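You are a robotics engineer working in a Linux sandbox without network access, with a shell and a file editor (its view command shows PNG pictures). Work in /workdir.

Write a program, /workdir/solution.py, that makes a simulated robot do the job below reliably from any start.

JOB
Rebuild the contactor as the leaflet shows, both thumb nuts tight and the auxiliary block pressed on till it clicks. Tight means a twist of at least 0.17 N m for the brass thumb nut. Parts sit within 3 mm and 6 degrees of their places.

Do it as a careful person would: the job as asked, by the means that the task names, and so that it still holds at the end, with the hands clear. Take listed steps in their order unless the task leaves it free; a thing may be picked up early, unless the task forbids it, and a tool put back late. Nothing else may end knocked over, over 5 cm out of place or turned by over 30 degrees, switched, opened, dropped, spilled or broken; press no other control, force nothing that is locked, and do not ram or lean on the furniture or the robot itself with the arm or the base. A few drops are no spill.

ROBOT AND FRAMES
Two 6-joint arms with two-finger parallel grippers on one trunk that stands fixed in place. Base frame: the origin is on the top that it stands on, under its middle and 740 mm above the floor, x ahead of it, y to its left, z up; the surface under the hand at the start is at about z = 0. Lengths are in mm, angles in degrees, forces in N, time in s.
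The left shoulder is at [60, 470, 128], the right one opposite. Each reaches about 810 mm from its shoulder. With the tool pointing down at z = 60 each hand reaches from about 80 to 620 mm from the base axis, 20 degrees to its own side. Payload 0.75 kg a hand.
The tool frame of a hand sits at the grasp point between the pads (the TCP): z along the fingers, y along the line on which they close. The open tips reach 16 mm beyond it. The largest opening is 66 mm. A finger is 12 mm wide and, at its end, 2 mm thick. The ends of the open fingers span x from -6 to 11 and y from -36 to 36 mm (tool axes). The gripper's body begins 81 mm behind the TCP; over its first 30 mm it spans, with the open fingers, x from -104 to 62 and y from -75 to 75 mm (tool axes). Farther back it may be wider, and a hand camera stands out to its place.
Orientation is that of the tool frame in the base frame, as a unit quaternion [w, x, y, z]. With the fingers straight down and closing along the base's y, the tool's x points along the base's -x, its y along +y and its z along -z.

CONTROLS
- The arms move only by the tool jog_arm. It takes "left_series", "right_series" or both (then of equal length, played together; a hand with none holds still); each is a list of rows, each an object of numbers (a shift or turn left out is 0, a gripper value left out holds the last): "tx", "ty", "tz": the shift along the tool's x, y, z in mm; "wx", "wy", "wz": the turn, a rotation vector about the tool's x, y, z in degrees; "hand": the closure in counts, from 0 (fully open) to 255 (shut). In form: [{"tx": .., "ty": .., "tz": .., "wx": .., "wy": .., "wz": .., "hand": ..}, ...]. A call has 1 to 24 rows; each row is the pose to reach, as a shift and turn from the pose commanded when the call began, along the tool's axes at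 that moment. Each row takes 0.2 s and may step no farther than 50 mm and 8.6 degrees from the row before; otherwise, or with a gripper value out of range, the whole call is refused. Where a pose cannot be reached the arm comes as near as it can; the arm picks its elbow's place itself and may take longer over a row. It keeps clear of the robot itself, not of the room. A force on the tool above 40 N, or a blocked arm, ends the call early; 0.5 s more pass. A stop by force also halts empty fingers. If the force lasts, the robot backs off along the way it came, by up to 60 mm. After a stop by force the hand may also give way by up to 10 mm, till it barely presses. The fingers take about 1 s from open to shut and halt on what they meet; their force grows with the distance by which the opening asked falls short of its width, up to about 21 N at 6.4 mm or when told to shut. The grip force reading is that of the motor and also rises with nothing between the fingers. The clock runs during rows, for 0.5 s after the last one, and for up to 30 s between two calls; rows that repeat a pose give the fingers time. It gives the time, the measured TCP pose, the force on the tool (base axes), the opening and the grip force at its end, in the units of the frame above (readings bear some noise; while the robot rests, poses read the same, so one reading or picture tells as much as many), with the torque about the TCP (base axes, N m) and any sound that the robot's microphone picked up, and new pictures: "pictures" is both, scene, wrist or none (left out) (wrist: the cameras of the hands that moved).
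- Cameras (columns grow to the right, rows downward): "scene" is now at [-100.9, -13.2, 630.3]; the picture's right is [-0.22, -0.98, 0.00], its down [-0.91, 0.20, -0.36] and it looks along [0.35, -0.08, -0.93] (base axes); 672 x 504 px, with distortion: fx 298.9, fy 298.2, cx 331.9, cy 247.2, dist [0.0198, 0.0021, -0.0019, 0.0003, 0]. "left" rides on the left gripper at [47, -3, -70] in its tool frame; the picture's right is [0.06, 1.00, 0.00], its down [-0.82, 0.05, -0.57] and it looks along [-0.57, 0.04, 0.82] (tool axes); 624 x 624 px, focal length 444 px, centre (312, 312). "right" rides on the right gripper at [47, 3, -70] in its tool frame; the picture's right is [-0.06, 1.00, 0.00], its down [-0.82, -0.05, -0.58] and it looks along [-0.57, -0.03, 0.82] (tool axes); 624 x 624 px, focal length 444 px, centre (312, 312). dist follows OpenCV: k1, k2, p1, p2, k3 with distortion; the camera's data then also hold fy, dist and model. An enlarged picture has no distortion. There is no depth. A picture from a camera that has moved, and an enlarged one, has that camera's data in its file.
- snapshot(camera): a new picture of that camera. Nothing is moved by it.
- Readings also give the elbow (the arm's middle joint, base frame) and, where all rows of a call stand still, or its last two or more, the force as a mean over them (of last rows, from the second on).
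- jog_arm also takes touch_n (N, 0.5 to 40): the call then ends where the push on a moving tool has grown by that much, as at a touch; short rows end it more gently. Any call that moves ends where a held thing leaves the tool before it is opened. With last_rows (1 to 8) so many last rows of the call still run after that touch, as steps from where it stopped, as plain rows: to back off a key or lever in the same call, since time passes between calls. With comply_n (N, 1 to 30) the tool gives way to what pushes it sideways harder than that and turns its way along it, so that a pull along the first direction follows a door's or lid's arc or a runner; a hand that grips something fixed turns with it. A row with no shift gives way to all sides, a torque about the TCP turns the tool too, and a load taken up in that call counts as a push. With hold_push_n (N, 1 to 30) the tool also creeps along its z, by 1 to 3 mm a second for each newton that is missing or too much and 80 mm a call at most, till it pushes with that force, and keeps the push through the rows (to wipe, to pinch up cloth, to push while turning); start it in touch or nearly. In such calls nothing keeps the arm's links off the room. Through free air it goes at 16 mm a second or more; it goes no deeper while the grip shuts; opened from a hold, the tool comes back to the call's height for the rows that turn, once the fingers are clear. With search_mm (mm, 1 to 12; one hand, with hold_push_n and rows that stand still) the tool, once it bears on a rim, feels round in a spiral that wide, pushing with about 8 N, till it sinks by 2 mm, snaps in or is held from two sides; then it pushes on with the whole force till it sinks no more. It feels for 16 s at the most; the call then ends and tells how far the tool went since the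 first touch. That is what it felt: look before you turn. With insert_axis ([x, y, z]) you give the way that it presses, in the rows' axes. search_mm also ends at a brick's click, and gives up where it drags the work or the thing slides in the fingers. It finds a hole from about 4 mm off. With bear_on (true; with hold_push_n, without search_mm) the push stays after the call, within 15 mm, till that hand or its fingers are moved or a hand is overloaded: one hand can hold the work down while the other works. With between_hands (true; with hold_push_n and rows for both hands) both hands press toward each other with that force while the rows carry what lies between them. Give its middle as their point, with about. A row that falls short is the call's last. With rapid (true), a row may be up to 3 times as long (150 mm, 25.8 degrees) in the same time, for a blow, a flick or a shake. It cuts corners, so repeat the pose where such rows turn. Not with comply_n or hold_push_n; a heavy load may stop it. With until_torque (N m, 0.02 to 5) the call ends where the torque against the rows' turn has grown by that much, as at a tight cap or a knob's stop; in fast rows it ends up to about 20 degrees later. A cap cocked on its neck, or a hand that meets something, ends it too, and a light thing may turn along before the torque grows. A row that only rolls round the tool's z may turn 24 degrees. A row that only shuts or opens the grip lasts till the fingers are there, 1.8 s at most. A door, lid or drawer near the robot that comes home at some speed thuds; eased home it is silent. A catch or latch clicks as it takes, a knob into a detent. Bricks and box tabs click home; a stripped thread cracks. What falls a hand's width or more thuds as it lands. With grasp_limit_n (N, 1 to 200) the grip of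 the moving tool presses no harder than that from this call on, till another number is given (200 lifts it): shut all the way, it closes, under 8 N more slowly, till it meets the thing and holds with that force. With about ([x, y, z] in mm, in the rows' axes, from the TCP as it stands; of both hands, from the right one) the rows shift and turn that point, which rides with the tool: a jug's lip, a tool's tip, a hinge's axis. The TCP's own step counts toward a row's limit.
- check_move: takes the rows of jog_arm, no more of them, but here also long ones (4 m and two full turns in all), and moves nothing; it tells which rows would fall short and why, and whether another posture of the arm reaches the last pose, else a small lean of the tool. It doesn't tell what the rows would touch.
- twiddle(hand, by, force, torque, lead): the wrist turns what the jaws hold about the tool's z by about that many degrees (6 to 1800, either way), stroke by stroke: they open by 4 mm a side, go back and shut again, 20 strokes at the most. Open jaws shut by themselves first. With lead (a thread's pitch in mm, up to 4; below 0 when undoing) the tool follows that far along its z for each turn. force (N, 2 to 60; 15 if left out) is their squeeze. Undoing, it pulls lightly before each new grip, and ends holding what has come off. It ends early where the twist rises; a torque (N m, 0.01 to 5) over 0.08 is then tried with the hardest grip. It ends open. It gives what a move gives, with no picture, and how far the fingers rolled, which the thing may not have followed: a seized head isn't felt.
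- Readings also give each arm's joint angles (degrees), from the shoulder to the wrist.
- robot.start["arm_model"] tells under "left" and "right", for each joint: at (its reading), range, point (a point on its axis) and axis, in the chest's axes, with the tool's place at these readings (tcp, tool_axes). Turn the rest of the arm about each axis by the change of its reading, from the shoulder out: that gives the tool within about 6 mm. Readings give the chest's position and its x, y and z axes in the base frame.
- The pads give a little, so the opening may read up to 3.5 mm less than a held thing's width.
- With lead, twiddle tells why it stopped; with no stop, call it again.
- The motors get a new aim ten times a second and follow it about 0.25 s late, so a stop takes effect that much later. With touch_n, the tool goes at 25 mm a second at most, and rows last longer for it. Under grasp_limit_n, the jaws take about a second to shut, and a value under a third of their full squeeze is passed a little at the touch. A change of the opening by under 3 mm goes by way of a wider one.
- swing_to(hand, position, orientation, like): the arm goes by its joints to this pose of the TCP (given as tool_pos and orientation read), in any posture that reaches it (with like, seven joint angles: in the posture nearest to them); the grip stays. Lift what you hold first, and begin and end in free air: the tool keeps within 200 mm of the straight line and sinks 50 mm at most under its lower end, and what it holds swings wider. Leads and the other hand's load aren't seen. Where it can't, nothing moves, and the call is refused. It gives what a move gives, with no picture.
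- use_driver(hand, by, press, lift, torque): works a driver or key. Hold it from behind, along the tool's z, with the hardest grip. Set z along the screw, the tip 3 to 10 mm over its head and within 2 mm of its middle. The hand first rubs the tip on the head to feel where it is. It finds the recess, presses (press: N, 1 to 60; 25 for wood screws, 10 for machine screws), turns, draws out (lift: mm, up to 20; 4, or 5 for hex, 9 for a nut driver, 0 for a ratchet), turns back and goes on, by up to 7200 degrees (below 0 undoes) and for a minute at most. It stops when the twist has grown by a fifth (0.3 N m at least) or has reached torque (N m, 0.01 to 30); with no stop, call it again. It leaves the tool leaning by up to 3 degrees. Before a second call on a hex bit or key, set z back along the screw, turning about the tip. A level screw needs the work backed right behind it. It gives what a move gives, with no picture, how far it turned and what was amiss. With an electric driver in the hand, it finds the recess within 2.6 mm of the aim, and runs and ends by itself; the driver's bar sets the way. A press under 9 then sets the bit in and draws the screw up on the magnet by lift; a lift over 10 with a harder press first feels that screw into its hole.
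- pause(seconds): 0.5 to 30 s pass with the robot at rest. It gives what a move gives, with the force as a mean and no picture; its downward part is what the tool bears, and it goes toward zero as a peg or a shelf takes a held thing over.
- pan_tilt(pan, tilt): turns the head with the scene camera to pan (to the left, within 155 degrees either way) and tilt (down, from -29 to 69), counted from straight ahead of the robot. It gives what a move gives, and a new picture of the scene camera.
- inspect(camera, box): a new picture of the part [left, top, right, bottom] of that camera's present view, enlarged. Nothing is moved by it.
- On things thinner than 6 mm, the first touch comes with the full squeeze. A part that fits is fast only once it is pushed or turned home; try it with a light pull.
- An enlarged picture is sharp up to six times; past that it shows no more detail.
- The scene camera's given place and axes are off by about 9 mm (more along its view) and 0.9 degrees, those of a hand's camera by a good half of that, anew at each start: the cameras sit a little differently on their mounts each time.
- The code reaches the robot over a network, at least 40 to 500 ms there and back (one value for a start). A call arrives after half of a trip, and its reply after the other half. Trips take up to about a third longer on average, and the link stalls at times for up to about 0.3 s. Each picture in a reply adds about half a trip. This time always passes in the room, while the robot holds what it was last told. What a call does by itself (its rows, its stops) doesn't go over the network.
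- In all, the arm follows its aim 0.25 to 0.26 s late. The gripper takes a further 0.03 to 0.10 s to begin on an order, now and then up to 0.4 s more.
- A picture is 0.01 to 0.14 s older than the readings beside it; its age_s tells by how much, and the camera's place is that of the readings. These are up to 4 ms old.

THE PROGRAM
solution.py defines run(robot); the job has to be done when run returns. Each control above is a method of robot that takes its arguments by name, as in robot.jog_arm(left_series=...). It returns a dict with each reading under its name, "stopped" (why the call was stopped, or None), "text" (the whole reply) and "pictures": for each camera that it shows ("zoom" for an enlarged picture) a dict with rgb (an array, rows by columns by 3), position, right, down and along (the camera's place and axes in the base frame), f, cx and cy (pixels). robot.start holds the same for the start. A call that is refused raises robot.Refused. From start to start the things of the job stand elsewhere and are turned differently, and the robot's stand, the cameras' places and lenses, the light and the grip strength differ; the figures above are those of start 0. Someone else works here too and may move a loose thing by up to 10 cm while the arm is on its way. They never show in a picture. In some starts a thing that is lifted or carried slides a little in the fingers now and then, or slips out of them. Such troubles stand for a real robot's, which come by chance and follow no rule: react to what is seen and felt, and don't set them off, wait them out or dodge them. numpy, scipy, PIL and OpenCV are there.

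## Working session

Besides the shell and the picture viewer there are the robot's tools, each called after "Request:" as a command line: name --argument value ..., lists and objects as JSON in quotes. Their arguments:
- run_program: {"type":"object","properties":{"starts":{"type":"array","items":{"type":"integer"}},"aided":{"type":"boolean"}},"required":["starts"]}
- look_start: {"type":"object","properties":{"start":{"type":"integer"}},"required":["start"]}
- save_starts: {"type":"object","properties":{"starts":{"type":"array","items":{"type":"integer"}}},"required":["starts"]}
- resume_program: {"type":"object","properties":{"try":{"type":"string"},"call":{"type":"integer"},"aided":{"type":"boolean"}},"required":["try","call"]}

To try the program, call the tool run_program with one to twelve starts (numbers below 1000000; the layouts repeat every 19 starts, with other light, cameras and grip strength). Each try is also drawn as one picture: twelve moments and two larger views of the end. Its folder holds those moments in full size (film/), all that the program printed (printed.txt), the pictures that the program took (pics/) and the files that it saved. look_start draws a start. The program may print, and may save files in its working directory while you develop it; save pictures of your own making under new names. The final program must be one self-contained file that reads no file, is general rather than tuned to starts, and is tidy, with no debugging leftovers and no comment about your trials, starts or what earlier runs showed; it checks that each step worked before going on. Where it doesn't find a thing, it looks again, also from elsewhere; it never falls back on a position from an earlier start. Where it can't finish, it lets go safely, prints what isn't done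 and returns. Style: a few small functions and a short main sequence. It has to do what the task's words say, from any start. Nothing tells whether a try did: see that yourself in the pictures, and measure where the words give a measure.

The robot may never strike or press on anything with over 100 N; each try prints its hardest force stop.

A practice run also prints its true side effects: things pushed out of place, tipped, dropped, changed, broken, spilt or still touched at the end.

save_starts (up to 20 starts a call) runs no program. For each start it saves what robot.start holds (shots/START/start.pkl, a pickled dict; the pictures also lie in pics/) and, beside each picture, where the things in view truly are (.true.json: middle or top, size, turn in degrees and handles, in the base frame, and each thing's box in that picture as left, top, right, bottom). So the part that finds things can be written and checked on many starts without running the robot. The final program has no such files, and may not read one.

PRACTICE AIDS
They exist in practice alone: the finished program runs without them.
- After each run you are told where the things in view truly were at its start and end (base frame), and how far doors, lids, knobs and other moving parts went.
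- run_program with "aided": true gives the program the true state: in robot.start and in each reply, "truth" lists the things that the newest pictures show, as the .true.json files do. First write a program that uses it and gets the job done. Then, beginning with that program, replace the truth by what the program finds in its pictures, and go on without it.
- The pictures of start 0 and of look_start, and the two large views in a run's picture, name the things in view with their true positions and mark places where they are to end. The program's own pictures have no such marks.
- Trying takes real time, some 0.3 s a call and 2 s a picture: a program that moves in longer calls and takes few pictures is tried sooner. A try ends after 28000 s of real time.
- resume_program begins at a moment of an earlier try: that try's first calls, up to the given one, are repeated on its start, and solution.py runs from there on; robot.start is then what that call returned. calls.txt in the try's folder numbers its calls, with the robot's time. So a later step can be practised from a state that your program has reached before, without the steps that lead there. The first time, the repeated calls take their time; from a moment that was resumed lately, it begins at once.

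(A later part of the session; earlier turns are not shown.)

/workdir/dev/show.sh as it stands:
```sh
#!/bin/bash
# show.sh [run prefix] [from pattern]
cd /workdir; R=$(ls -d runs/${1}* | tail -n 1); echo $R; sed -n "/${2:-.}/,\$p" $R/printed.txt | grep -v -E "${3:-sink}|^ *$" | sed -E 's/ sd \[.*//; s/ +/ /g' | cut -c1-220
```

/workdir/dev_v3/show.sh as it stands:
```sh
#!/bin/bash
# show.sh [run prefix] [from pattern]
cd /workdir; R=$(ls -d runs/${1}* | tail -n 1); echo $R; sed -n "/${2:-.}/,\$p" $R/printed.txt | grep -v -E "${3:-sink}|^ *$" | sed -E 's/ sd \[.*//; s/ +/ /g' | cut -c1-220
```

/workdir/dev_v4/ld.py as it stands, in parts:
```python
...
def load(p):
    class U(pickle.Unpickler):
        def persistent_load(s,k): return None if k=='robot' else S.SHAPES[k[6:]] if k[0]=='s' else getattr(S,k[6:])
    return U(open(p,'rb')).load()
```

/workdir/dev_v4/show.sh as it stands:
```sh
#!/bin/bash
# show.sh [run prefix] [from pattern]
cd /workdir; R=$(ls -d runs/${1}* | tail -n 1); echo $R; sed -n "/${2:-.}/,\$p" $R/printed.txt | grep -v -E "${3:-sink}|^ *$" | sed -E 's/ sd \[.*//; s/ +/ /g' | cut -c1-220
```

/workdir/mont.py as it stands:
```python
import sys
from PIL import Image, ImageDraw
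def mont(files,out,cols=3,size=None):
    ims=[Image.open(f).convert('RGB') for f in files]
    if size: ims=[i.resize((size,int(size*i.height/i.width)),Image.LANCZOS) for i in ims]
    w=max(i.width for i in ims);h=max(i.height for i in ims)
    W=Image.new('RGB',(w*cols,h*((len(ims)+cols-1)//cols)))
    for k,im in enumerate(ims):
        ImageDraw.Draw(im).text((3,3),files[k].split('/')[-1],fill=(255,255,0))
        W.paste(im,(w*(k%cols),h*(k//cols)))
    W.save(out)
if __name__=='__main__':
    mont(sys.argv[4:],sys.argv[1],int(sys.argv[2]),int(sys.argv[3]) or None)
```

```bash
cd /workdir && ls runs | tail -n 12 && dev/show.sh 031_start4 "===== armature" "xxxx" | head -n 150
```

```text
026_start4
027_start0
027_start2
027_start3
027_start4
028_start0
029_start18
030_start18
031_start0
031_start18
031_start3
031_start4
runs/031_start4
 170 ===== armature 0 115
 170 lean 0
 174 fit armature 0.76 [ 2.95 5.68 5.53 0.12 -0.22 0.36]
 178 fit armature 0.76 [-0.41 0.41 0.41 0.01 0.07 -0.05]
 180 sink [ -0.83 -1.06 -24. 0.33 0.07 -0.52] 0 [0.2 0.9 1.5] False
 181 sink [ -0.42 -0.81 -17.45 0.31 0.16 -0.2 ] 0 [1. 0.8 1.1] False
 182 sink [ -0.25 0.53 -13.03 -0.06 0.08 -0.14] 0 [0. 1.5 1.6] False
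 183 sink [-0.66 0.79 -8.92 -0.02 -0.08 -0.09] 0 [-0.2 1.8 1.9] False
 184 sink [-0.15 0.77 -6.56 -0.08 -0. -0.06] 0 [0.2 1.3 1.8] False
 185 sink [ 0.42 0.53 -4.77 -0.15 -0.09 -0.19] 0 [-1.1 1. 2.4] False
 186 sink [-0.08 0.45 -3.57 -0.14 -0.09 -0.18] 0 [0.4 0.2 2.6] False
 187 sink [ 0.54 0.4 -1.69 -0.12 -0.09 -0.16] 0 [-1.1 0.5 2.1] False
 188 sink [ 1.38 -0.19 0.44 -0.09 0.39 0.02] 0 [-0.9 -0.3 1.9] False
 188 grip [-1.37 0.19 -0.45 0.09 -0.39 -0.02] [-0.9 -0.3 1.9] 0.0
 192 fit armature 0.68 [ 0.05 0.1 0.05 -0.14 -0.02 -1.22]
 192 fit armature 0.62 [ 0.41 0.09 -0.32 -0.15 0.1 -1.21]
 192 load 12.6 [-1.32 -0.06 -1.07 -0.2 -0.49 0.79]
 195 fit armature 0.53 [-0.15 -0.19 -4.25 -0.42 -2.24 0.46]
 195 fit armature 0.53 [ 0.29 -0.17 -4.31 -0.31 -0.58 0.36]
 195 load 12.6 [ 0.21 0.07 3.13 0.24 -2.72 0.33]
 195 fit base 0.92 [ 1.07 -0.16 0.07 0.15 -0.1 0.04]
 195 chi 0.85
 196 sink [ 3.51 0.56 -32.57 0.29 -0.39 0.04] 0 [-0.7 -4.7 -1.6] False
 197 sink [ -0.24 0.31 -28.17 0.38 -0.79 0.09] 3.43 [-0.2 0.3 0.8] False
 198 sink [ -0.7 1.47 -19.92 -0.03 -0.4 0.08] 0 [-0.3 1. 0.9] False
 199 sink [ -0.41 1.75 -14.55 -0.11 -0.15 0.05] 0 [-0.1 0.8 0.9] False
 200 sink [ 0.32 1.95 -9.92 -0.1 -0.15 0.11] 0 [ 0.1 0.6 -0.1] False
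 201 sink [ 0.1 1.34 -6.88 -0.2 0.24 -0.04] 0 [-0.6 -0.8 0.5] False
 202 sink [-0.12 0.41 -4.58 0.22 0.18 -0.07] 0 [-0.1 1.5 0.6] False
 203 sink [ 0.2 0.2 -2.36 0.22 0.17 -0.12] 0 [-0.8 0.9 0.5] False
 204 sink [ 0.29 0.2 -1.96 0.22 0.17 -0.12] 1.1 [-0.1 2. 0. ] False
 205 sink [-0.14 0.29 -0.7 -0.34 -0.11 -0.27] 0 [-0.3 0.7 1.3] False
 206 sink [ 0.04 -0.92 1.18 -0.01 -0.09 0.09] 0 [0.4 1. 0.2] False
 207 fit armature 0.42 [0.37 0.82 0.15 1.32 0.89 0.54]
 207 fit armature 0.69 [ 0.05 0.01 -3.55 0.05 2.3 0.04]
 207 load 12.6 [-1.46 0.02 6.73 0.18 -0.43 0.3 ]
 207 fit base 0.79 [-0.24 0.95 -0.31 0.08 0.14 -0. ]
 207 chi 2.18
 208 sink [-1.19 -0.46 5.93 -0.23 1.81 0.02] 0 [ 0.5 4.6 -0.3] True
 209 sink [-0.69 -0.07 5.07 -0.21 1.33 -0.03] 0.86 [ 0.7 7.7 -0.4] True
 210 sink [ 0.45 -0.56 0.7 0.06 0.44 -0.1 ] 5.24 [ 0.4 7.5 -0.3] True
 211 sink [ 1.35 -0.73 0.8 0.06 0.44 0.07] 5.14 [ 0.3 4.4 -2.1] True
 212 sink [ 1.72 -0.31 -0.13 -0.11 0.43 0.06] 6.08 [-0.5 3.5 -2.1] True
 213 sink [ 1.4 0.28 -0.45 -0.18 0.35 0.06] 6.4 [-0.7 2. -2.9] True
 214 sink [ 1.2 -0.12 -0.95 -0.19 0.35 -0.03] 6.89 [ 0.6 1.8 -3.7] True
 215 sink [ 1.02 -0.23 -1.22 -0.11 0.27 -0.02] 7.17 [-0.7 0.7 -3.2] True
 216 sink [-1.16 -0.83 -3.03 0.08 -0.54 -0.09] 8.95 [ 0.9 3.5 -2. ] True
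 217 sink [ 0.77 -1.14 -4.29 0.31 -0.12 -0.11] 10.23 [-0.5 -1.3 -3.7] True
 218 sink [ -1.37 -1.32 -10.56 0.33 -0.61 -0.09] -0.88 [ 0.3 -0.7 0.3] False
 219 sink [-0.72 0.31 -6.62 -0.09 0.12 0.16] 0 [ 0.5 -2.1 0.1] False
 220 sink [-1.62 0.36 -5.51 -0.09 -0.04 0.17] 0.77 [ 0. -1.3 -0.3] False
 221 sink [-1.13 0.46 -4.32 -0.16 -0.12 0.2 ] 0 [0.8 1. 3.7] False
 222 sink [-1.22 0.25 -3.42 -0.16 -0.12 0.2 ] 0.6 [-0.4 2.1 4.5] False
 223 sink [0.72 0.27 1.3 0.01 0.2 0.01] 0 [0.1 2.2 3.6] False
 224 sink [ 2.25 0.33 -11.81 0.01 0.36 -0.27] -1.68 [-1.1 -2.5 5.9] False
 225 sink [ 2.15 0.51 -10.82 0.01 0.36 -0.26] 0.71 [-0.3 -3.9 5.7] False
 226 sink [ 1.66 0.36 -8.51 0.02 0.2 -0.23] 0 [ 0.2 -3. 11.6] False
 227 sink [ 1.66 0.35 -8.49 0.03 0.04 -0.22] -0.01 [-1.3 -4.2 12.1] False
 228 fit armature 0.33 [ 2.14 0.3 0.26 -0.17 -0.87 -0.47]
 228 fit armature 0.35 [ 2.49 -0.35 3.14 -0.26 -1.56 0.99]
 228 load 12.6 [-3.06 0.4 6.43 0.35 -1.29 0.77]
 228 fit base 0.68 [ 1.77 0.56 0.18 0.02 -0.03 0.04]
 228 chi 6.19
 228 seen [-1.13 0. 5.55 -0.18 -0.8 -0.28]
 232 fit armature 0.44 [1.32 0.35 1.07 0.63 1.27 0.05]
 232 fit armature 0.36 [ 2.84 -0.21 0.03 0.38 -0.56 -0.62]
 232 load 12.6 [-5.15 0.34 5.38 -0.28 -0.03 0.72]
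 232 fit base 0.88 [ 0.8 -1.57 0.03 -0.03 -0.14 -0.26]
 232 chi 4.2
 233 sink [ -0.79 0.03 -34.58 -0.5 1.24 0.04] 0 [ 1.8 3.7 -0.1] False
 234 sink [ -1.05 0.62 -23.14 -0.4 0.99 -0.36] 0 [ 0.5 5.1 -1. ] False
 235 sink [ -0.5 0.24 -12.47 -0.2 0.69 -0.12] 0 [ 1. 7.4 -0.4] False
 236 sink [-0.02 0.03 -8.49 0.06 0.46 -0.05] 0 [ 1. 6.6 -0.7] False
 237 sink [-0.43 0.41 -6.62 -0.09 0.29 -0.02] 0 [0.9 6.2 0.2] False
 238 sink [ 0.09 0.51 -4.62 -0.16 0.04 -0.14] 0 [1.1 7.2 0.1] False
 239 sink [-0.27 0.07 -4.53 0.09 -0.19 -0.12] 1.41 [ 1.3 6.3 -0.4] False
 240 sink [-0.25 0.16 -3.22 0.1 -0.35 -0.09] 0 [ 0.7 5.9 -0.9] False
 241 sink [ 0.93 0.62 -3.07 0.01 -0.11 -0.1 ] 1.35 [ 0.2 1. -1.3] False
 242 sink [ 1.03 0.72 -3.17 0.01 -0.11 -0.1 ] 2.95 [ 0.6 1.5 -1.7] False
 243 sink [ 0.53 0.79 -3.25 0.02 -0.27 -0.09] 4.53 [-0.4 -1.2 0.8] False
 244 sink [-0.28 0.47 -3.16 -0.06 -0.36 -0.1 ] 5.94 [ 0.3 1.1 -0.6] False
 245 sink [ 0.13 0.58 -2.95 0.02 -0.27 -0.09] 7.23 [-0.1 -2.1 -1.3] False
 246 sink [ 0.04 0.69 -2.47 0.02 -0.1 0.06] 8.25 [ 0. -2.1 -1.1] False
 247 sink [-0.35 0.36 -1.45 0.02 -0.26 0.08] 8.73 [-0.6 -1.5 -0.2] False
 248 sink [-0.35 0.36 -1.25 0.02 -0.26 0.08] 10.03 [-0.5 -0.3 1.3] False
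 249 fit armature 0.35 [ 1.29 -0.03 -1.18 0.88 -0.39 0.76]
 249 fit armature 0.35 [ 1.61 -0.82 -0.93 -0.28 -2.34 -0.09]
 249 load 12.6 [-6.19 -0.22 6.55 -1.17 -0.42 -0.04]
 249 fit base 0.79 [ 0.68 0.93 -0.04 0.21 -0.04 0.22]
 249 chi 2.67
 250 sink [-0.91 -1.82 -4.56 -0.52 -0.33 -0.41] 0 [-0.8 0.1 0.4] False
 251 sink [-0.26 -2.96 -2.87 -0.19 -0.12 0.26] 0 [0.1 2.3 1.6] True
 252 sink [-0.22 -2.87 -2.72 0.06 -0.03 0.26] -0.15 [1.4 5. 1.4] True
 253 sink [-0.31 -2.78 -2.69 0.15 -0.1 0.35] -0.18 [2.1 4.7 0.1] True
 254 sink [ 1.09 1.05 -2.65 0.05 0.49 0.07] -0.29 [ 0.3 1. -1. ] True
 255 sink [ 1.79 0.69 -2.67 0.04 0.81 0.06] -0.26 [ 0.8 -0.3 -1.4] True
 256 sink [ 0.59 0.74 -2.54 0.05 0.48 0.07] -0.4 [1.2 2. 0. ] True
 257 sink [-0.8 0.89 -1.6 0.07 0. 0.11] 0.15 [-0.1 4.1 -0.8] False
 258 sink [-0.73 1. -1.55 -0.09 -0.01 0.11] 0.09 [-0.2 3.5 0.4] True
 259 sink [-0.61 1.39 -0.83 -0.01 -0.09 -0.04] -0.64 [1.1 5.1 0.7] True
 260 sink [-0.6 1.49 -0.83 -0. -0.09 -0.12] -0.64 [-0.2 4.9 -0.7] True
 261 sink [-0.6 1.48 -0.83 -0.01 -0.1 -0.36] -0.64 [ 0. 7.5 -0.8] True
 262 sink [-0.6 1.39 -0.33 -0.01 -0.1 -0.36] 0.36 [ 0.3 7.6 -0.3] False
 263 sink [ 1.86 0.9 -3.91 -0.1 0.62 -0.35] 0 [0.2 1.1 0.5] False
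 264 sink [ 0.96 0.59 -2.39 -0.1 0.46 -0.32] 0 [-0.5 -0.1 0.4] False
 265 sink [-0.54 0.46 -0.77 -0.16 0.05 -0.29] 0 [-1.5 1.1 -0.4] False
 266 sink [-0.73 0.66 0.52 -0.16 0.05 -0.27] 0 [-0.5 0.5 0.3] False
 267 sink [-0.76 0.03 -8.74 0.03 0.1 0.53] 0 [-0.7 2.2 2.5] False
 268 sink [-0.97 0.03 -8.25 -0.05 0.01 0.46] 2.01 [0.2 2. 8.1] False
 269 sink [-0.95 -0.21 -8.1 0.04 -0.24 0.16] 4.22 [-0.8 0.5 11.7] False
 270 sink [-0.98 -0.2 -8.14 -0.12 -0.25 0.15] 4.26 [-0.4 0.2 12.4] False
 271 fit armature 0.4 [-1.52 -0.18 -1.91 -0.78 -0.64 -1.04]
 271 fit armature 0.42 [ 0.2 -0.08 -2.81 -0.36 -0.43 -0.96]
 271 load 12.6 [-4.28 0.09 8.45 -0.39 -1.06 1.01]
 271 fit base 0.7 [ 0.47 0.97 -0.17 0.03 0.1 0.09]
 271 chi 3.94
 271 seen [-0.67 -1.06 3.4 -0.66 -1.02 -1.12]
 276 fit base 0.82 [ 0.75 -1.31 -0.02 0.05 -0.26 -0.28]
 276 chi 6.45
 276 fit armature 0.47 [ 0.88 -0.83 2.45 0.46 0.58 -0.77]
 276 seated 0.47 [ 0.88 -0.63 2.45 0.46 0.58 -0.66]
 276 ===== deck 0 126
 277 lean 0
 279 fit deck 0.67 [ 1.32 -0.77 -4.45 0.3 -0.21 -0.19]
 282 fit deck 0.63 [ 0.05 0.02 -0.63 -0.05 0.16 0.02]
 284 sink [ 1.25 -2.46 -17. 0.78 0.14 -0.3 ] 0 [-0.6 -1.1 1.4] False
 285 sink [ 0.07 -0.91 -13.16 0.43 0.01 -0.08] 0 [-0.1 0. 1.3] False
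 286 sink [ 0.5 -0.16 -9.21 0.08 -0.12 -0.03] 0 [ 0. -0.8 2.1] False
 287 sink [-0.07 0.14 -6.84 0.16 -0.04 -0.03] 0 [-0.3 -1.2 1.4] False
 288 sink [ 0.6 -0.21 -4.64 0.15 -0.04 -0.04] 0 [-0.3 -1.3 2.3] False
 289 sink [ 0.29 1.02 -3.09 -0.28 -0.08 0.03] 0 [-0.1 -0.4 1.7] False
 290 sink [ 0.65 0.78 -1.34 -0.1 0.07 0.02] 0 [0.1 0.2 3.4] False
 291 sink [ 0.69 0.81 -1.22 -0.27 0.09 0.18] 1.38 [-0.6 2.3 7.6] False
 292 grip [ 0.64 0.15 1.64 -0.28 0.37 0.54] [ 2.4 -1.5 2.5] 0.0
 296 fit deck 0.56 [-0.41 -0.22 -0.04 0.46 0.21 -0.54]
 296 fit deck 0.56 [-0.41 -0.22 -0.04 0.44 0.22 -0.54]
 296 load 55.3 [0.77 0.22 1.84 0.11 0.41 0.66]
 299 fit deck 0.57 [ 0.07 0.01 0.02 -0.29 -0.11 0.05]
 299 fit deck 0.57 [ 0.07 0.01 0.02 -0.31 -0.11 0.05]
 299 load 55.3 [ 0.81 0.13 1.83 -0.19 0.53 0.62]
 299 fit base 0.41 [ 0.54 -0.45 0.53 0.2 0.01 0.16]
 299 chi 1.18
 301 sink [-1.55 0.69 -8.18 0.41 -0.34 0.12] -2.02 [-0.3 1.7 -0.6] False
 302 sink [-0.91 1.61 -5.32 0.17 0.07 0.11] 0 [ 1.3 -2.3 1.2] False
 303 sink [-0.61 1.71 -4.32 0.17 0.07 0.1 ] 0 [-0.1 -2.5 0.6] True
 304 sink [-0.41 1.61 -3.95 0.25 0.15 0.1 ] -0.38 [ 1. -2.3 0.2] True
 305 sink [-0.29 0.34 -3.64 0.17 0.23 0.1 ] -0.68 [-0.2 -0.6 0.3] True
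 306 sink [ 0.17 -0.79 -0.41 -0.18 0.25 -0. ] 0 [ 0.6 -5.7 1.3] False
 307 sink [ 0.58 -1.09 0.57 -0.09 0.33 -0. ] -0.98 [ 0.1 -2.4 -0.6] True
```

```bash
cd /workdir && python3 mont.py /tmp/m1.png 3 620 runs/031_start4/fits/0207.jpg runs/031_start4/fits/0228.jpg runs/031_start4/fits/0232.jpg runs/031_start4/fits/0249.jpg runs/031_start4/fits/0271.jpg runs/031_start4/fits/0276.jpg; ls -la /tmp/m1.png
```

```text
-rw-r--r-- 1 agent agent 2516461 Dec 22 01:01 /tmp/m1.png
```

View /tmp/m1.png

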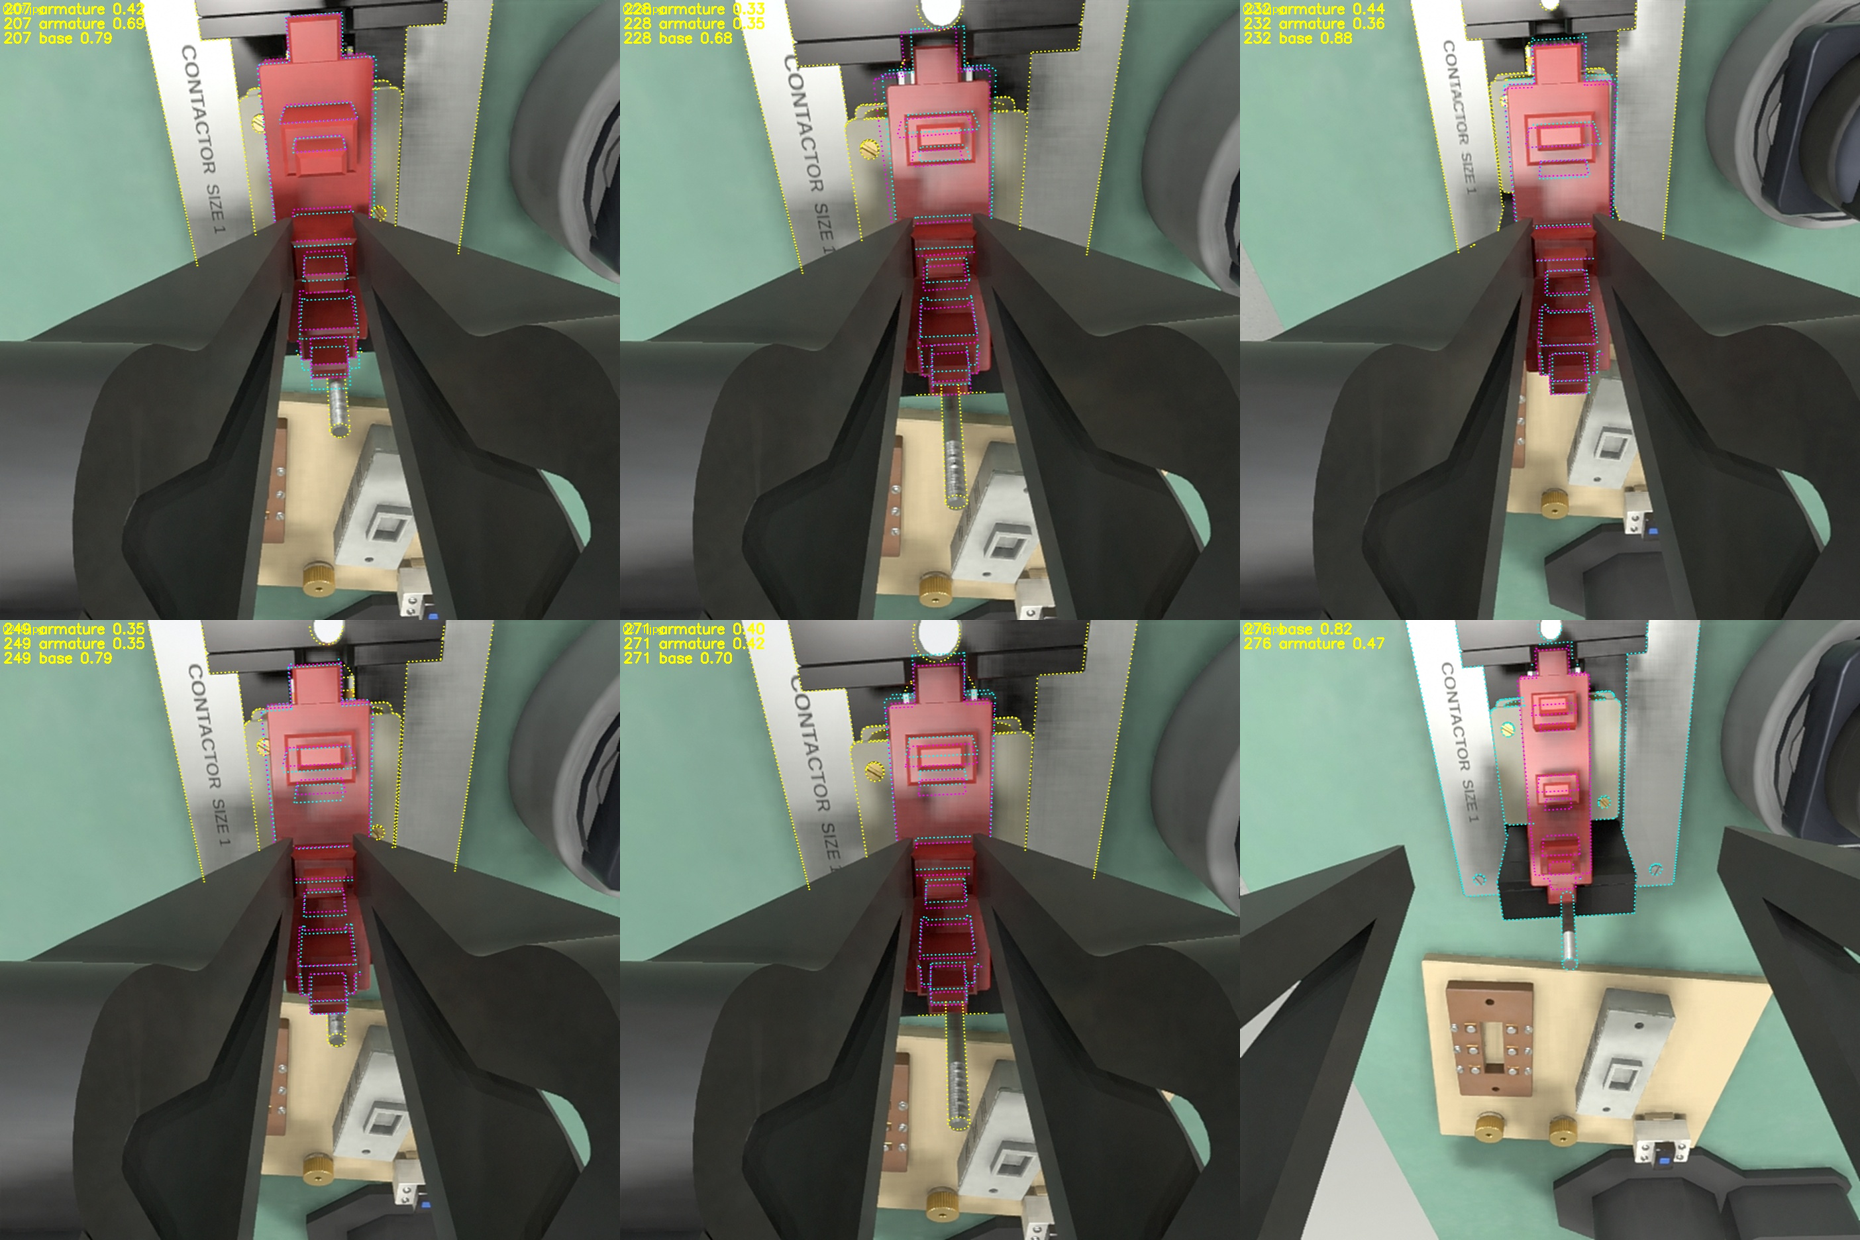

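```bash
cd /workdir && cat > /tmp/l.py <<'E'
import pickle,sys,numpy as np
np.set_printoptions(suppress=True,linewidth=200,precision=2)
L=pickle.load(open(sys.argv[1]+'/log.pkl','rb'))
for n in range(int(sys.argv[2]),int(sys.argv[3])+1):
    name,kw,r=L[n-1]
    side='left' if 'left_series' in kw else 'right' if 'right_series' in kw else None
    if side:
        rows=kw[side+'_series']
        print(n,side,len(rows),np.array([rows[-1].get(k,0) for k in ('tx','ty','tz','wx','wy','wz')]),rows[-1].get('hand'),'pos',np.array(r[side+'_tool_pos']),'F',np.array(r[side+'_contact_force']),'w',r[side+'_width'],r[side+'_finger_force'],'t',r['time'])
    else: print(n,name)
E
python3 /tmp/l.py runs/031_start4 188 232
```

```text
188 right 1 [-0.27 -0.14  1.51  0.06  0.06  0.08] None pos [  50.8 -184.4   49.5] F [-0.9 -0.3  1.9] w 25.5 0.0 t 320.3
189 right 2 [0 0 0 0 0 0] 255.0 pos [  52.  -184.4   49. ] F [ 0.1 -0.5  3.8] w 12.6 21.3 t 321.9
190 right 12 [ -4.91  -0.61 -19.17  -0.1   -1.22   0.23] None pos [  52.9 -185.1   60.2] F [-0.6 -0.4 -3.6] w 12.6 20.6 t 325.2
191 right 5 [ -0.68  -3.42 -37.3    0.4    0.45   0.5 ] None pos [  54.3 -187.3   97.2] F [ 1.   0.  -4.7] w 12.6 20.8 t 327.1
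192 right 1 [0 0 0 0 0 0] None pos [  54.2 -187.1   97.6] F [ 1.   0.5 -3.8] w 12.6 21.1 t 328.3
193 right 6 [-53.66 -77.78 -61.38   0.81   1.79  -8.84] None pos [ 129.9 -144.5  169.2] F [-1.1 -3.3 -2.8] w 12.6 21.0 t 331.2
194 right 9 [-150.43    2.66    2.06    0.45   -0.86    0.67] None pos [126.4   5.6 166.8] F [ 0.  -6.7 -2.2] w 12.6 20.6 t 334.0
195 right 1 [0 0 0 0 0 0] None pos [126.4   6.1 167.3] F [-0.6 -6.4 -2.8] w 12.6 20.9 t 335.2
196 right 1 [ 1.24  1.18 11.23 -0.4   1.68  0.48] None pos [126.    6.  157.8] F [-0.7 -4.7 -1.6] w 12.6 21.4 t 337.3
197 right 1 [-1.35  0.34  8.03 -0.17  0.24 -0.1 ] None pos [126.1   9.6 153.3] F [-0.2  0.3  0.8] w 12.6 20.7 t 338.5
198 right 1 [ 0.81  0.44  8.08 -0.23  0.48 -0.14] None pos [124.9   9.7 144.9] F [-0.3  1.   0.9] w 12.6 20.9 t 339.7
199 right 1 [ 0.84 -0.45  5.75  0.02  0.24 -0.12] None pos [124.6   9.2 139.5] F [-0.1  0.8  0.9] w 12.6 21.3 t 340.8
200 right 1 [ 0.55 -0.73  4.21  0.06  0.1  -0.08] None pos [124.4   8.3 134.9] F [ 0.1  0.6 -0.1] w 12.6 20.6 t 342.0
201 right 1 [ 0.01 -0.95  2.89  0.06  0.1  -0.1 ] None pos [125.    8.4 131.8] F [-0.6 -0.8  0.5] w 12.6 20.6 t 343.1
202 right 1 [ 0.08 -0.64  1.98  0.11 -0.14 -0.01] None pos [125.9   8.6 129.6] F [-0.1  1.5  0.6] w 12.6 21.3 t 344.2
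203 right 1 [ 0.18 -0.11  1.55 -0.13 -0.1   0.03] None pos [126.1   8.2 127.4] F [-0.8  0.9  0.5] w 12.6 21.0 t 345.4
204 right 1 [-0.08 -0.01  1.53 -0.14 -0.1   0.06] None pos [126.1   8.1 127. ] F [-0.1  2.   0. ] w 12.6 20.9 t 346.5
205 right 1 [-0.14 -0.01  1.52 -0.14 -0.1   0.06] None pos [126.    8.4 125.6] F [-0.3  0.7  1.3] w 12.6 21.0 t 347.7
206 right 1 [ 0.04 -0.07  1.46  0.2   0.06  0.14] None pos [127.2   8.2 123.8] F [0.4 1.  0.2] w 12.6 20.9 t 348.9
207 right 1 [0 0 0 0 0 0] None pos [127.3   8.3 122.5] F [ 1.5  2.  -0.5] w 12.6 21.1 t 350.0
208 right 1 [ 1.04  1.4   2.45 -0.1  -0.9  -0.11] None pos [125.8   7.7 114.3] F [ 0.5  4.6 -0.3] w 12.6 21.3 t 352.5
209 right 1 [ 0.81  0.   -4.91  0.13 -1.09  0.  ] None pos [125.4   7.2 115.2] F [ 0.7  7.7 -0.4] w 12.6 20.4 t 353.8
210 right 1 [ 0.46 -0.22 -4.38  0.13 -0.8   0.04] None pos [125.9   6.1 119.7] F [ 0.4  7.5 -0.3] w 12.6 21.2 t 354.9
211 right 1 [-0.27  0.22 -1.75 -0.03 -0.26  0.07] None pos [126.1   5.2 119.6] F [ 0.3  4.4 -2.1] w 12.6 20.4 t 356.1
212 right 1 [-0.82  0.31 -1.81 -0.03 -0.27 -0.02] None pos [125.7   4.8 120.5] F [-0.5  3.5 -2.1] w 12.6 21.5 t 357.2
213 right 1 [-1.05  0.1  -1.26  0.06 -0.26 -0.02] None pos [125.1   5.1 120.8] F [-0.7  2.  -2.9] w 12.6 21.2 t 358.4
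214 right 1 [-0.86 -0.24 -1.06  0.11 -0.21 -0.03] None pos [125.5   5.3 121.3] F [ 0.6  1.8 -3.7] w 12.6 20.8 t 359.5
215 right 1 [-0.74  0.03 -0.78  0.11 -0.21  0.02] None pos [125.6   5.5 121.6] F [-0.7  0.7 -3.2] w 12.6 21.1 t 360.7
216 right 1 [-0.62  0.1  -0.6   0.06 -0.17  0.02] None pos [126.1   7.7 123.5] F [ 0.9  3.5 -2. ] w 12.6 21.0 t 361.8
217 right 1 [ 0.71  0.52  0.48 -0.05  0.32  0.05] None pos [126.5   5.8 124.8] F [-0.5 -1.3 -3.7] w 12.6 21.3 t 362.9
218 right 1 [ 0.19  1.57 13.83 -0.37  1.31 -0.04] None pos [126.6   8.  123.6] F [ 0.3 -0.7  0.3] w 12.6 20.9 t 364.1
219 right 1 [ 0.79  0.89  3.01 -0.2   0.37  0.03] None pos [125.    7.3 119.5] F [ 0.5 -2.1  0.1] w 12.6 21.1 t 365.3
220 right 1 [ 0.31  0.03  1.87  0.05 -0.07 -0.12] None pos [124.9   8.2 118.4] F [ 0.  -1.3 -0.3] w 12.6 20.9 t 366.5
221 right 1 [ 0.85 -0.05  1.56  0.05  0.02 -0.13] None pos [124.8   7.7 117.2] F [0.8 1.  3.7] w 12.6 21.2 t 367.6
222 right 1 [ 0.54 -0.09  1.48  0.09  0.07 -0.14] None pos [125.    7.8 116.3] F [-0.4  2.1  4.5] w 12.6 21.0 t 368.7
223 right 1 [ 0.59  0.01  1.47  0.09  0.07 -0.15] None pos [125.    5.9 111.6] F [0.1 2.2 3.6] w 12.7 21.3 t 369.9
224 right 1 [ 0.21  0.59  7.49 -0.08  0.27 -0.09] None pos [125.    4.5 108.7] F [-1.1 -2.5  5.9] w 12.7 21.3 t 371.1
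225 right 1 [-0.67  0.17  3.36 -0.02 -0.22  0.12] None pos [124.8   4.6 107.7] F [-0.3 -3.9  5.7] w 12.6 20.8 t 372.2
226 right 1 [-0.59  0.1   3.08 -0.02 -0.22  0.12] None pos [124.9   5.1 105.4] F [ 0.2 -3.  11.6] w 12.6 21.3 t 373.4
227 right 1 [-0. -0.  0.  0.  0.  0.] None pos [124.9   5.1 105.4] F [-1.3 -4.2 12.1] w 12.6 21.4 t 374.5
228 right 1 [0 0 0 0 0 0] None pos [125.    5.1 105.4] F [-0.2 -3.4 11.6] w 12.6 21.2 t 375.6
229 right 12 [ -2.42  -2.71 -33.08   0.3   -1.6    0.34] None pos [125.9   5.5 116.1] F [-0.1  0.7 -3.5] w 12.6 21.1 t 380.4
230 right 7 [ -0.65  -4.19 -57.36   0.05   0.28   0.72] None pos [127.1   6.  173.9] F [ 0.3 -0.1 -4.1] w 12.6 21.3 t 382.8
231 right 1 [-0.06  1.63 -0.32 -0.14  0.15 -0.59] None pos [126.4   5.9 175.2] F [-1.1 -0.4 -3.5] w 12.6 20.9 t 383.9
232 right 1 [0 0 0 0 0 0] None pos [126.3   6.1 175.7] F [-0.3 -0.1 -3.4] w 12.6 20.7 t 385.1
```

```bash
cd /workdir && for r in runs/02[3-9]* runs/03*; do echo "== $r"; grep -E "=====|load |left the|Mishap" $r/printed.txt | sed -E 's/ +/ /g' | awk '/=====/{printf "\n%s:", $3; next} /load/{gsub(/\[|\]/," "); printf " (%s x%s z%s ry%s)", $1,$4,$6,$8; next} {printf " !%s", $0}' | cut -c1-420; echo; done 2>/dev/null | head -n 120
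```

```text
== runs/023_start0

== runs/023_start1

== runs/023_start10

== runs/023_start11

== runs/023_start12

== runs/023_start15

== runs/023_start18

== runs/023_start2

== runs/023_start4

== runs/023_start6

== runs/024_start3

core:

== runs/024_start4

core:
coil:
armature:
deck:
bridge: ! 351 STOPPED jog_arm stopped in row 8 (right hand): the held thing left the tool; the commanded pose is now the measured one ! 351 TROUBLE the bridge left the fingers

== runs/025_start0

core: (47 x-0.57 z-0.23 ry0.15) (54 x-0.59 z-0.23 ry0.23) (78 x-0.31 z-0.25 ry-0.19) (102 x-0.19 z-0.35 ry-0.06)
coil: (127 x-0.31 z0.45 ry-0.38)

== runs/025_start2

core: (46 x-0.46 z-2.57 ry0.15) (49 x-0.52 z-2.6 ry0.35) (71 x-0.31 z-2.55 ry-0.03) (94 x-0.25 z-2.63 ry-0.19) (98 x-0.52 z-2.59 ry0.34) (121 x-0.32 z-2.55 ry-0.05) (150 x-0.24 z-2.76 ry-0.79)
coil: (175 x0.23 z-2.74 ry0.25) (178 x0.19 z-2.72 ry0.45) (195 x0.22 z-2.82 ry0.38) (230 x0.2 z-2.79 ry0.44)
armature: (256 x-0.72 z-1.25 ry-0.22) (259 x-0.67 z-1.34 ry-0.32) (273 x-0.68 z-1.33 ry-0.26) (297 x-0.68 z-1.38 ry-0.28)
deck: (320 x0.33 z0.76 ry-0.15) (323 x0.43 z0.77 ry-0.12) (355 x0.42 z0.77 ry-0.02)
bridge: (378 x-0.74 z0.82 ry0.38) (381 x-0.56 z0.59 ry0.25) (388 x-0.52 z0.55 ry0.18) (418 x-0.58 z0.6 ry0.39)
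bridge: (441 x-1.35 z-0.31 ry-0.45) (444 x-1.14 z-0.75 ry-0.24) (453 x-1.22 z-0.64 ry-0.21) (483 x-1.25 z-0.55 ry-0.2)

== runs/025_start3

core: (44 x-0.39 z0.39 ry-0.03) (48 x-0.38 z0.44 ry-0.01) (70 x-0.23 z0.39 ry-0.29) (88 x-0.09 z0.25 ry-0.22)
coil: (114 x1.4 z-1.22 ry0.43) (117 x1.4 z-1.11 ry0.55) (134 x1.44 z-1.56 ry1.46) (154 x1.18 z-1.34 ry1.82)
armature: (184 x-0.97 z-0.77 ry-0.19) (187 x-0.97 z-0.76 ry-0.09) (200 x-0.95 z-0.76 ry-0.11) (221 x-0.99 z-0.85 ry0.08)
deck: (250 x1.18 z0.51 ry0.03) (253 x1.24 z0.48 ry0.12) (286 x1.19 z0.56 ry0.53)
bridge: (312 x-0.35 z1.2 ry-0.59) (315 x-0.1 z0.77 ry-0.6) (325 x-0.04 z0.63 ry-0.63) (341 x-0.18 z0.86 ry-0.43)
bridge: (364 x-1.25 z0.3 ry-0.3) (367 x-1.19 z0.21 ry-0.26) (376 x-1.21 z0.22 ry-0.21) (396 x-1.21 z0.24 ry-0.16)
bridge: (419 x-0.49 z0.15 ry-0.25) (422 x-0.37 z-0.02 ry-0.37) (431 x-0.39 z-0.07 ry-0.16) (460 x-0.42 z-0. ry-0.08)

== runs/025_start4

core: (48 x-0.67 z-0.88 ry-0.06) (51 x-0.69 z-0.87 ry-0.01) (72 x-0.48 z-0.81 ry-0.38) (90 x-0.47 z-0.91 ry-0.58)
coil: (120 x1.16 z-1.76 ry-0.34) (124 x1.19 z-1.73 ry-0.54) (142 x1.24 z-1.91 ry-0.46) (175 x1.09 z-1.86 ry0.25)
armature: (200 x0.69 z0.03 ry-0.35) (203 x0.78 z-0.06 ry-0.16) (217 x0.74 z0.02 ry-0.29) (241 x0.74 z-0.13 ry-0.28)
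deck: (269 x-0.62 z-0.21 ry-0.15) (272 x-0.58 z-0.21 ry-0.07) (300 x-0.66 z-0.14 ry0.64)
bridge: (326 x-0.87 z1.39 ry-1.04) (329 x-0.01 z-0.08 ry-1.52) (340 x-0.38 z0.42 ry-0.91) (360 x-0.49 z0.69 ry-1.13)
bridge: (387 x-0.02 z0.91 ry-0.68) (390 x0.2 z0.08 ry0.23) (395 x0.1 z0.1 ry0.77) (413 x0.14 z0.08 ry0.65)
bridge: (436 x-0.08 z0.9 ry-1.22) (439 x-0.06 z0.5 ry-0.14) (456 x-0. z0.12 ry0.36) (479 x-0.01 z0.2 ry0.17)

== runs/026_start0

core: (46 x-0.69 z-2.42 ry0.26) (53 x-0.72 z-2.41 ry0.32) (79 x-0.43 z-2.42 ry-0.06) (101 x-0.21 z-2.61 ry-0.21)
coil: (126 x-1.39 z-1.74 ry-0.33) (129 x-1.42 z-1.58 ry-0.33) (143 x-1.36 z-1.75 ry-0.51) (177 x-1.36 z-1.75 ry-0.51)
armature: (203 x0.71 z-1.44 ry0.21) (208 x0.78 z-1.47 ry0.14) (221 x0.79 z-1.41 ry0.11) (244 x0.69 z-1.32 ry0.07)
deck: (272 x0.42 z0.24 ry0.12) (275 x0.41 z0.24 ry0.24) (304 x0.35 z0.32 ry0.52)
bridge: (344 x-2.68 z3.47 ry4.18) (347 x-2.63 z2.98 ry5.81) (352 x-2.11 z2.28 ry5.79) (368 x-1.9 z2.14 ry4.79)
bridge: (395 x-2.87 z3.42 ry2.31) (398 x-3.17 z3.1 ry5.71) (404 x-2.71 z2.38 ry5.96) (427 x-1.68 z1.73 ry2.29)
bridge: (452 x-2.5 z3.48 ry5.85) (455 x-1.91 z2.63 ry6.22) (460 x-1.48 z1.97 ry6.08) (482 x-0.22 z0.98 ry2.95)
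hood: (507 x-0.34 z0.17 ry-0.7) (510 x-0.35 z0.16 ry-0.43) (534 x-0.21 z0.09 ry-0.9)
nut: (557 x0.88 z-0.27 ry-1.68) (560 x0.82 z-0.34 ry-0.94) (573 x1.29 z-0.39 ry-2.88)
nut: (739 x0.56 z-1.29 ry1.95) (742 x1.18 z-1.46 ry-0.12) (760 x1.99 z-2.59 ry-1.08)
block: (1045 x0.54 z-0.36 ry0.52) (1048 x0.57 z-0.38 ry0.46) (1069 x0.39 z-0.46 ry0.93)

== runs/026_start1

core: (46 x-0.97 z-1.87 ry0.32) (52 x-0.8 z-1.84 ry-0.07) (74 x-0.6 z-1.88 ry-0.28) (103 x-0.45 z-2.06 ry-0.02)
coil: (132 x-1.6 z-0.71 ry-0.57) (139 x-1.39 z-1.02 ry-0.19) (156 x-1.25 z-1.36 ry-0.24) (182 x-1.19 z-1.69 ry0.3)
armature: (280 x-0.83 z-0.06 ry-0.08) (287 x-0.78 z-0.09 ry-0.08) (300 x-0.72 z-0.13 ry-0.08) (326 x-0.75 z-0.34 ry0.1)
deck: (354 x-0.21 z1.06 ry0.23) (357 x-0.16 z0.98 ry0.35) (393 x-0.28 z1.08 ry0.67)
bridge: ! 422 STOPPED jog_arm stopped in row 12 (left hand): the held thing left the tool; the commanded pose is now the measured one ! 422 MISHAP the bridge left the fingers [ 63.61 309.42 20.51 -0.29 0.75 76.99] (456 x-0.91 z3.09 ry-0.97) (461 x-0.74 z3.18 ry-1.45) (470 x0.07 z1.28 ry-0.87) (496 x-0.32 z1.72 ry-0.19)

== runs/026_start2

core: (44 x0.46 z-0.16 ry0.3) (49 x0.43 z-0.2 ry0.43) (71 x0.7 z-0.22 ry-0.02) (98 x0.71 z-0.34 ry-0.57)
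coil: (139 x-0.99 z-1.11 ry-0.53) (146 x-0.95 z-1.14 ry-0.47) (164 x-0.87 z-1.32 ry-0.39) (186 x-0.84 z-1.48 ry-0.03)
armature: (212 x0.3 z-0.97 ry-0.2) (216 x0.35 z-1.07 ry-0.3) (229 x0.35 z-1.06 ry-0.21) (258 x0.37 z-1.11 ry-0.39)
deck: (282 x0.11 z0.15 ry-0.1) (288 x0.22 z0.17 ry-0.05) (318 x0.25 z0.12 ry0.16)
bridge: (341 x0.46 z0.39 ry0.17) (344 x0.58 z0.18 ry0.29) (353 x0.55 z0.24 ry0.21) (377 x0.58 z0.2 ry0.12)
bridge: (401 x0.08 z-0.24 ry-0.44) (404 x0.24 z-0.54 ry-0.35) (412 x0.23 z-0.52 ry-0.34) (432 x0.24 z-0.47 ry-0.53)
bridge: (455 x0.92 z0.09 ry0.1) (458 x1.07 z-0.18 ry0.05) (466 x1.06 z-0.15 ry-0.04) (487 x1.02 z-0.13 ry0.16)
hood: (513 x-0.73 z-0.44 ry0.01) (517 x-0.71 z-0.41 ry0.06) (546 x-0.8 z-0.4 ry0.4)
nut: (572 x-0.15 z-2.21 ry1.35) (575 x-0.03 z-2.26 ry1.05) (597 x-0.45 z-2.09 ry3.17)
nut: (759 x0.33 z-2.07 ry0.16) (767 x0.34 z-2.22 ry0.65) (779 x-0.79 z-2.12 ry5.79) (783 x-0.92 z-2.63 ry7.51) (801 x-1.96 z-2.03 ry11.86) (805 x-2.05 z-2.32 ry13.04) (823 x-1.95 z-2.66 ry13.62)

== runs/026_start4

core: (45 x0.94 z-2.01 ry-0.) (48 x0.9 z-2.01 ry0.08) (71 x1.17 z-2.03 ry-0.37) (99 x1.34 z-2.31 ry-0.26)
coil: (124 x-0.65 z-0.47 ry-0.45) (128 x-0.52 z-0.64 ry-0.21) (144 x-0.53 z-0.7 ry-0.43) (166 x-0.57 z-0.66 ry-0.38)
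armature: (192 x-0.06 z-0.53 ry-0.11) (195 x-0.03 z-0.52 ry-0.01) (209 x-0.02 z-0.52 ry-0.02) (230 x0.02 z-0.68 ry-0.16)
deck: (254 x-0.33 z-0.09 ry-0.28) (257 x-0.31 z-0.08 ry-0.16) (287 x-0.43 z0.01 ry0.58)
bridge: (315 x0. z1.16 ry-0.96) (322 x0.58 z0.16 ry-1.15) (332 x0.38 z0.42 ry-0.77) (348 x0.33 z0.49 ry-0.63)
bridge: (375 x-0.2 z0.92 ry-1.25) ! 376 STOPPED jog_arm stopped in row 9 (right hand): the held thing left the tool; the commanded pose is now the measured one ! 376 MISHAP the bridge left the fingers [ 121.67 -168.86 118.63 -1.87 0.9 -93.2 ]

== runs/027_start0

('deck',: (43 x1.2 z1.83 ry0.) (46 x1.24 z1.76 ry0.1) (79 x1.19 z1.92 ry0.04)
('hood',: (104 x-0.98 z-1.16 ry-0.47) (107 x-1. z-1.19 ry-0.29) (132 x-1.02 z-1.12 ry-0.09)
nut:

== runs/027_start2

('deck',: (43 x0.34 z1.9 ry-0.18) (48 x0.47 z1.89 ry-0.17) (73 x0.57 z1.87 ry-0.46)
('hood',: (101 x0.31 z-0.09 ry0.03) (108 x0.34 z-0.07 ry0.09) (145 x0.27 z-0.07 ry0.27)
```

```bash
cd /workdir && for r in runs/026* runs/027* runs/028* runs/029* runs/03*; do if grep -q -E "wrench|twist" $r/printed.txt; then echo "== $r"; grep -E "wrench|twist|rolled" $r/printed.txt | sed -E 's/ +/ /g' | grep -v "rolled 1[89]" | cut -c1-200 | head -n 24; fi; done
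```

```text
== runs/027_start2
 303 rolled 76.34 0.18 23.0 [-0.6 0.7 1. ]
 307 wrench -4.36 -0.82 -0.15 22.6 [-1. -0.1 -0.2]
 308 wrench -9.28 -0.9 -0.2 22.5 [ 0.7 -1.1 3.2]
 309 wrench -14.42 -0.77 -0.24 22.3 [ 0.5 -0.8 0.8]
 310 wrench -19.23 -0.96 -0.33 22.3 [ 0.4 -0.7 1.2]
 311 wrench -24.16 -1.02 -0.25 22.5 [ 0.4 -1.4 1.9]
 312 wrench -29.01 -1.17 -0.24 22.5 [0.6 0.2 0.7]
 313 wrench -34.52 -0.66 -0.16 22.4 [ 0.1 -0.2 2. ]
 314 wrench -39.0 -1.18 -0.22 22.7 [-0.3 0.4 -0.6]
 315 wrench -43.98 -1.21 -0.27 22.6 [-0.4 -0.9 3.4]
 316 wrench -49.05 -1.13 -0.32 22.7 [-0.8 1. 0.7]
 317 wrenched TRUE base 157 42 foot 0 tilt 0 yaw -120 | nut 180 82 foot 102 tilt 0 yaw 142 | nut 123 -285 foot 10 tilt 0 yaw -105
 318 twist 0.23 [np.float64(0.05073313012455278), np.float64(0.0397782400274952), np.float64(0.09019900517425475), np.float64(0.09038860419594964), np.float64(0.050311389314625574), np.float64(0.11015
 459 rolled 82.88 0.23 22.6 [1. 1. 0.2]
 463 wrench -3.87 -1.78 -0.2 22.3 [ 0.7 -2.2 3.2]
 464 wrench -8.9 -1.75 -0.2 22.4 [-1.3 0.9 0.4]
 465 wrench -13.97 -1.68 -0.26 22.5 [-0.9 -0.4 0.9]
 466 wrench -19.12 -1.53 -0.27 22.5 [-0.9 -2.3 2.7]
 467 wrench -23.86 -1.78 -0.29 22.6 [-0.5 1.5 1.1]
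 468 wrench -28.97 -1.67 -0.29 22.6 [-0.9 1.7 1.1]
 469 wrench -33.96 -1.68 -0.3 22.7 [-2.2 1.4 -0.9]
 470 wrench -39.15 -1.49 -0.19 22.2 [-0.7 -1.3 3.2]
 471 wrench -43.99 -1.66 -0.23 22.4 [-1.1 -1.8 2.5]
 472 wrench -48.8 -1.84 -0.23 22.4 [-2.5 -1.2 0.1]
== runs/031_start18
 345 rolled 78.56 0.17 22.6 [ 1.1 -1.6 4.5]
 357 wrench [0.18 0.15 0.18 0.18 0.18 0.19 0.2 0.17 0.23 0.26]
A nut is down, with a twist of 0.16 N m.
 359 rolled 2.79 0.19 22.5 [-0.3 -4.3 2.4]
 379 wrench [0.17 0.25 0.25 0.23 0.13 0.21 0.19 0.19 0.19 0.35]
A nut is down, with a twist of 0.21 N m.
 501 rolled 76.09 0.14 22.8 [-0.9 -1.8 -0.1]
 513 wrench [0.08 0.15 0.19 0.25 0.18 0.16 0.17 0.25 0.24 0.23]
A nut is down, with a twist of 0.18 N m.
```

```bash
cd /workdir && python3 - <<'E'
import pickle
s=pickle.load(open('shots/18/start.pkl','rb'))
print(s['text'][:1500])
import json,glob
f=glob.glob('shots/18/**/*scene*.true.json',recursive=True); print(f)
for t in json.load(open(f[0])): print(t)
E
```

```text
time: 0.0
left_tool_pos: [335.2, 109.6, 226.9]
left_orientation: [-0.007, 0.003, 1.0, 0.009]
left_contact_force: [0.0, -0.9, -0.4]
left_moment: [0.0, -0.01, 0.01]
left_width: 65.9
left_finger_force: 0.0
left_joint angles: [52.6, 20.4, 0.0, 62.3, 0.1, 98.6, 52.2]
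left_elbow: [156.1, 343.4, 389.2]
right_tool_pos: [308.3, -174.5, 290.4]
right_orientation: [-0.006, -0.003, 1.0, -0.008]
right_contact_force: [-0.9, -0.5, -0.8]
right_moment: [0.05, -0.02, 0.02]
right_width: 66.3
right_finger_force: 0.1
right_joint angles: [50.0, 7.7, 0.0, 68.3, 0.0, 105.2, 49.7]
right_elbow: [124.8, -392.7, 419.0]
chest position: [-0.1, 0.1, 127.8]
chest axes: [[1.0, 0.0004, 0.0], [-0.0004, 1.0, 0.0], [0.0, 0.0, 1.0]]
head pan, tilt: [-16.5, 67.6]
['shots/18/pics/000_scene.true.json']
time_s
things
```

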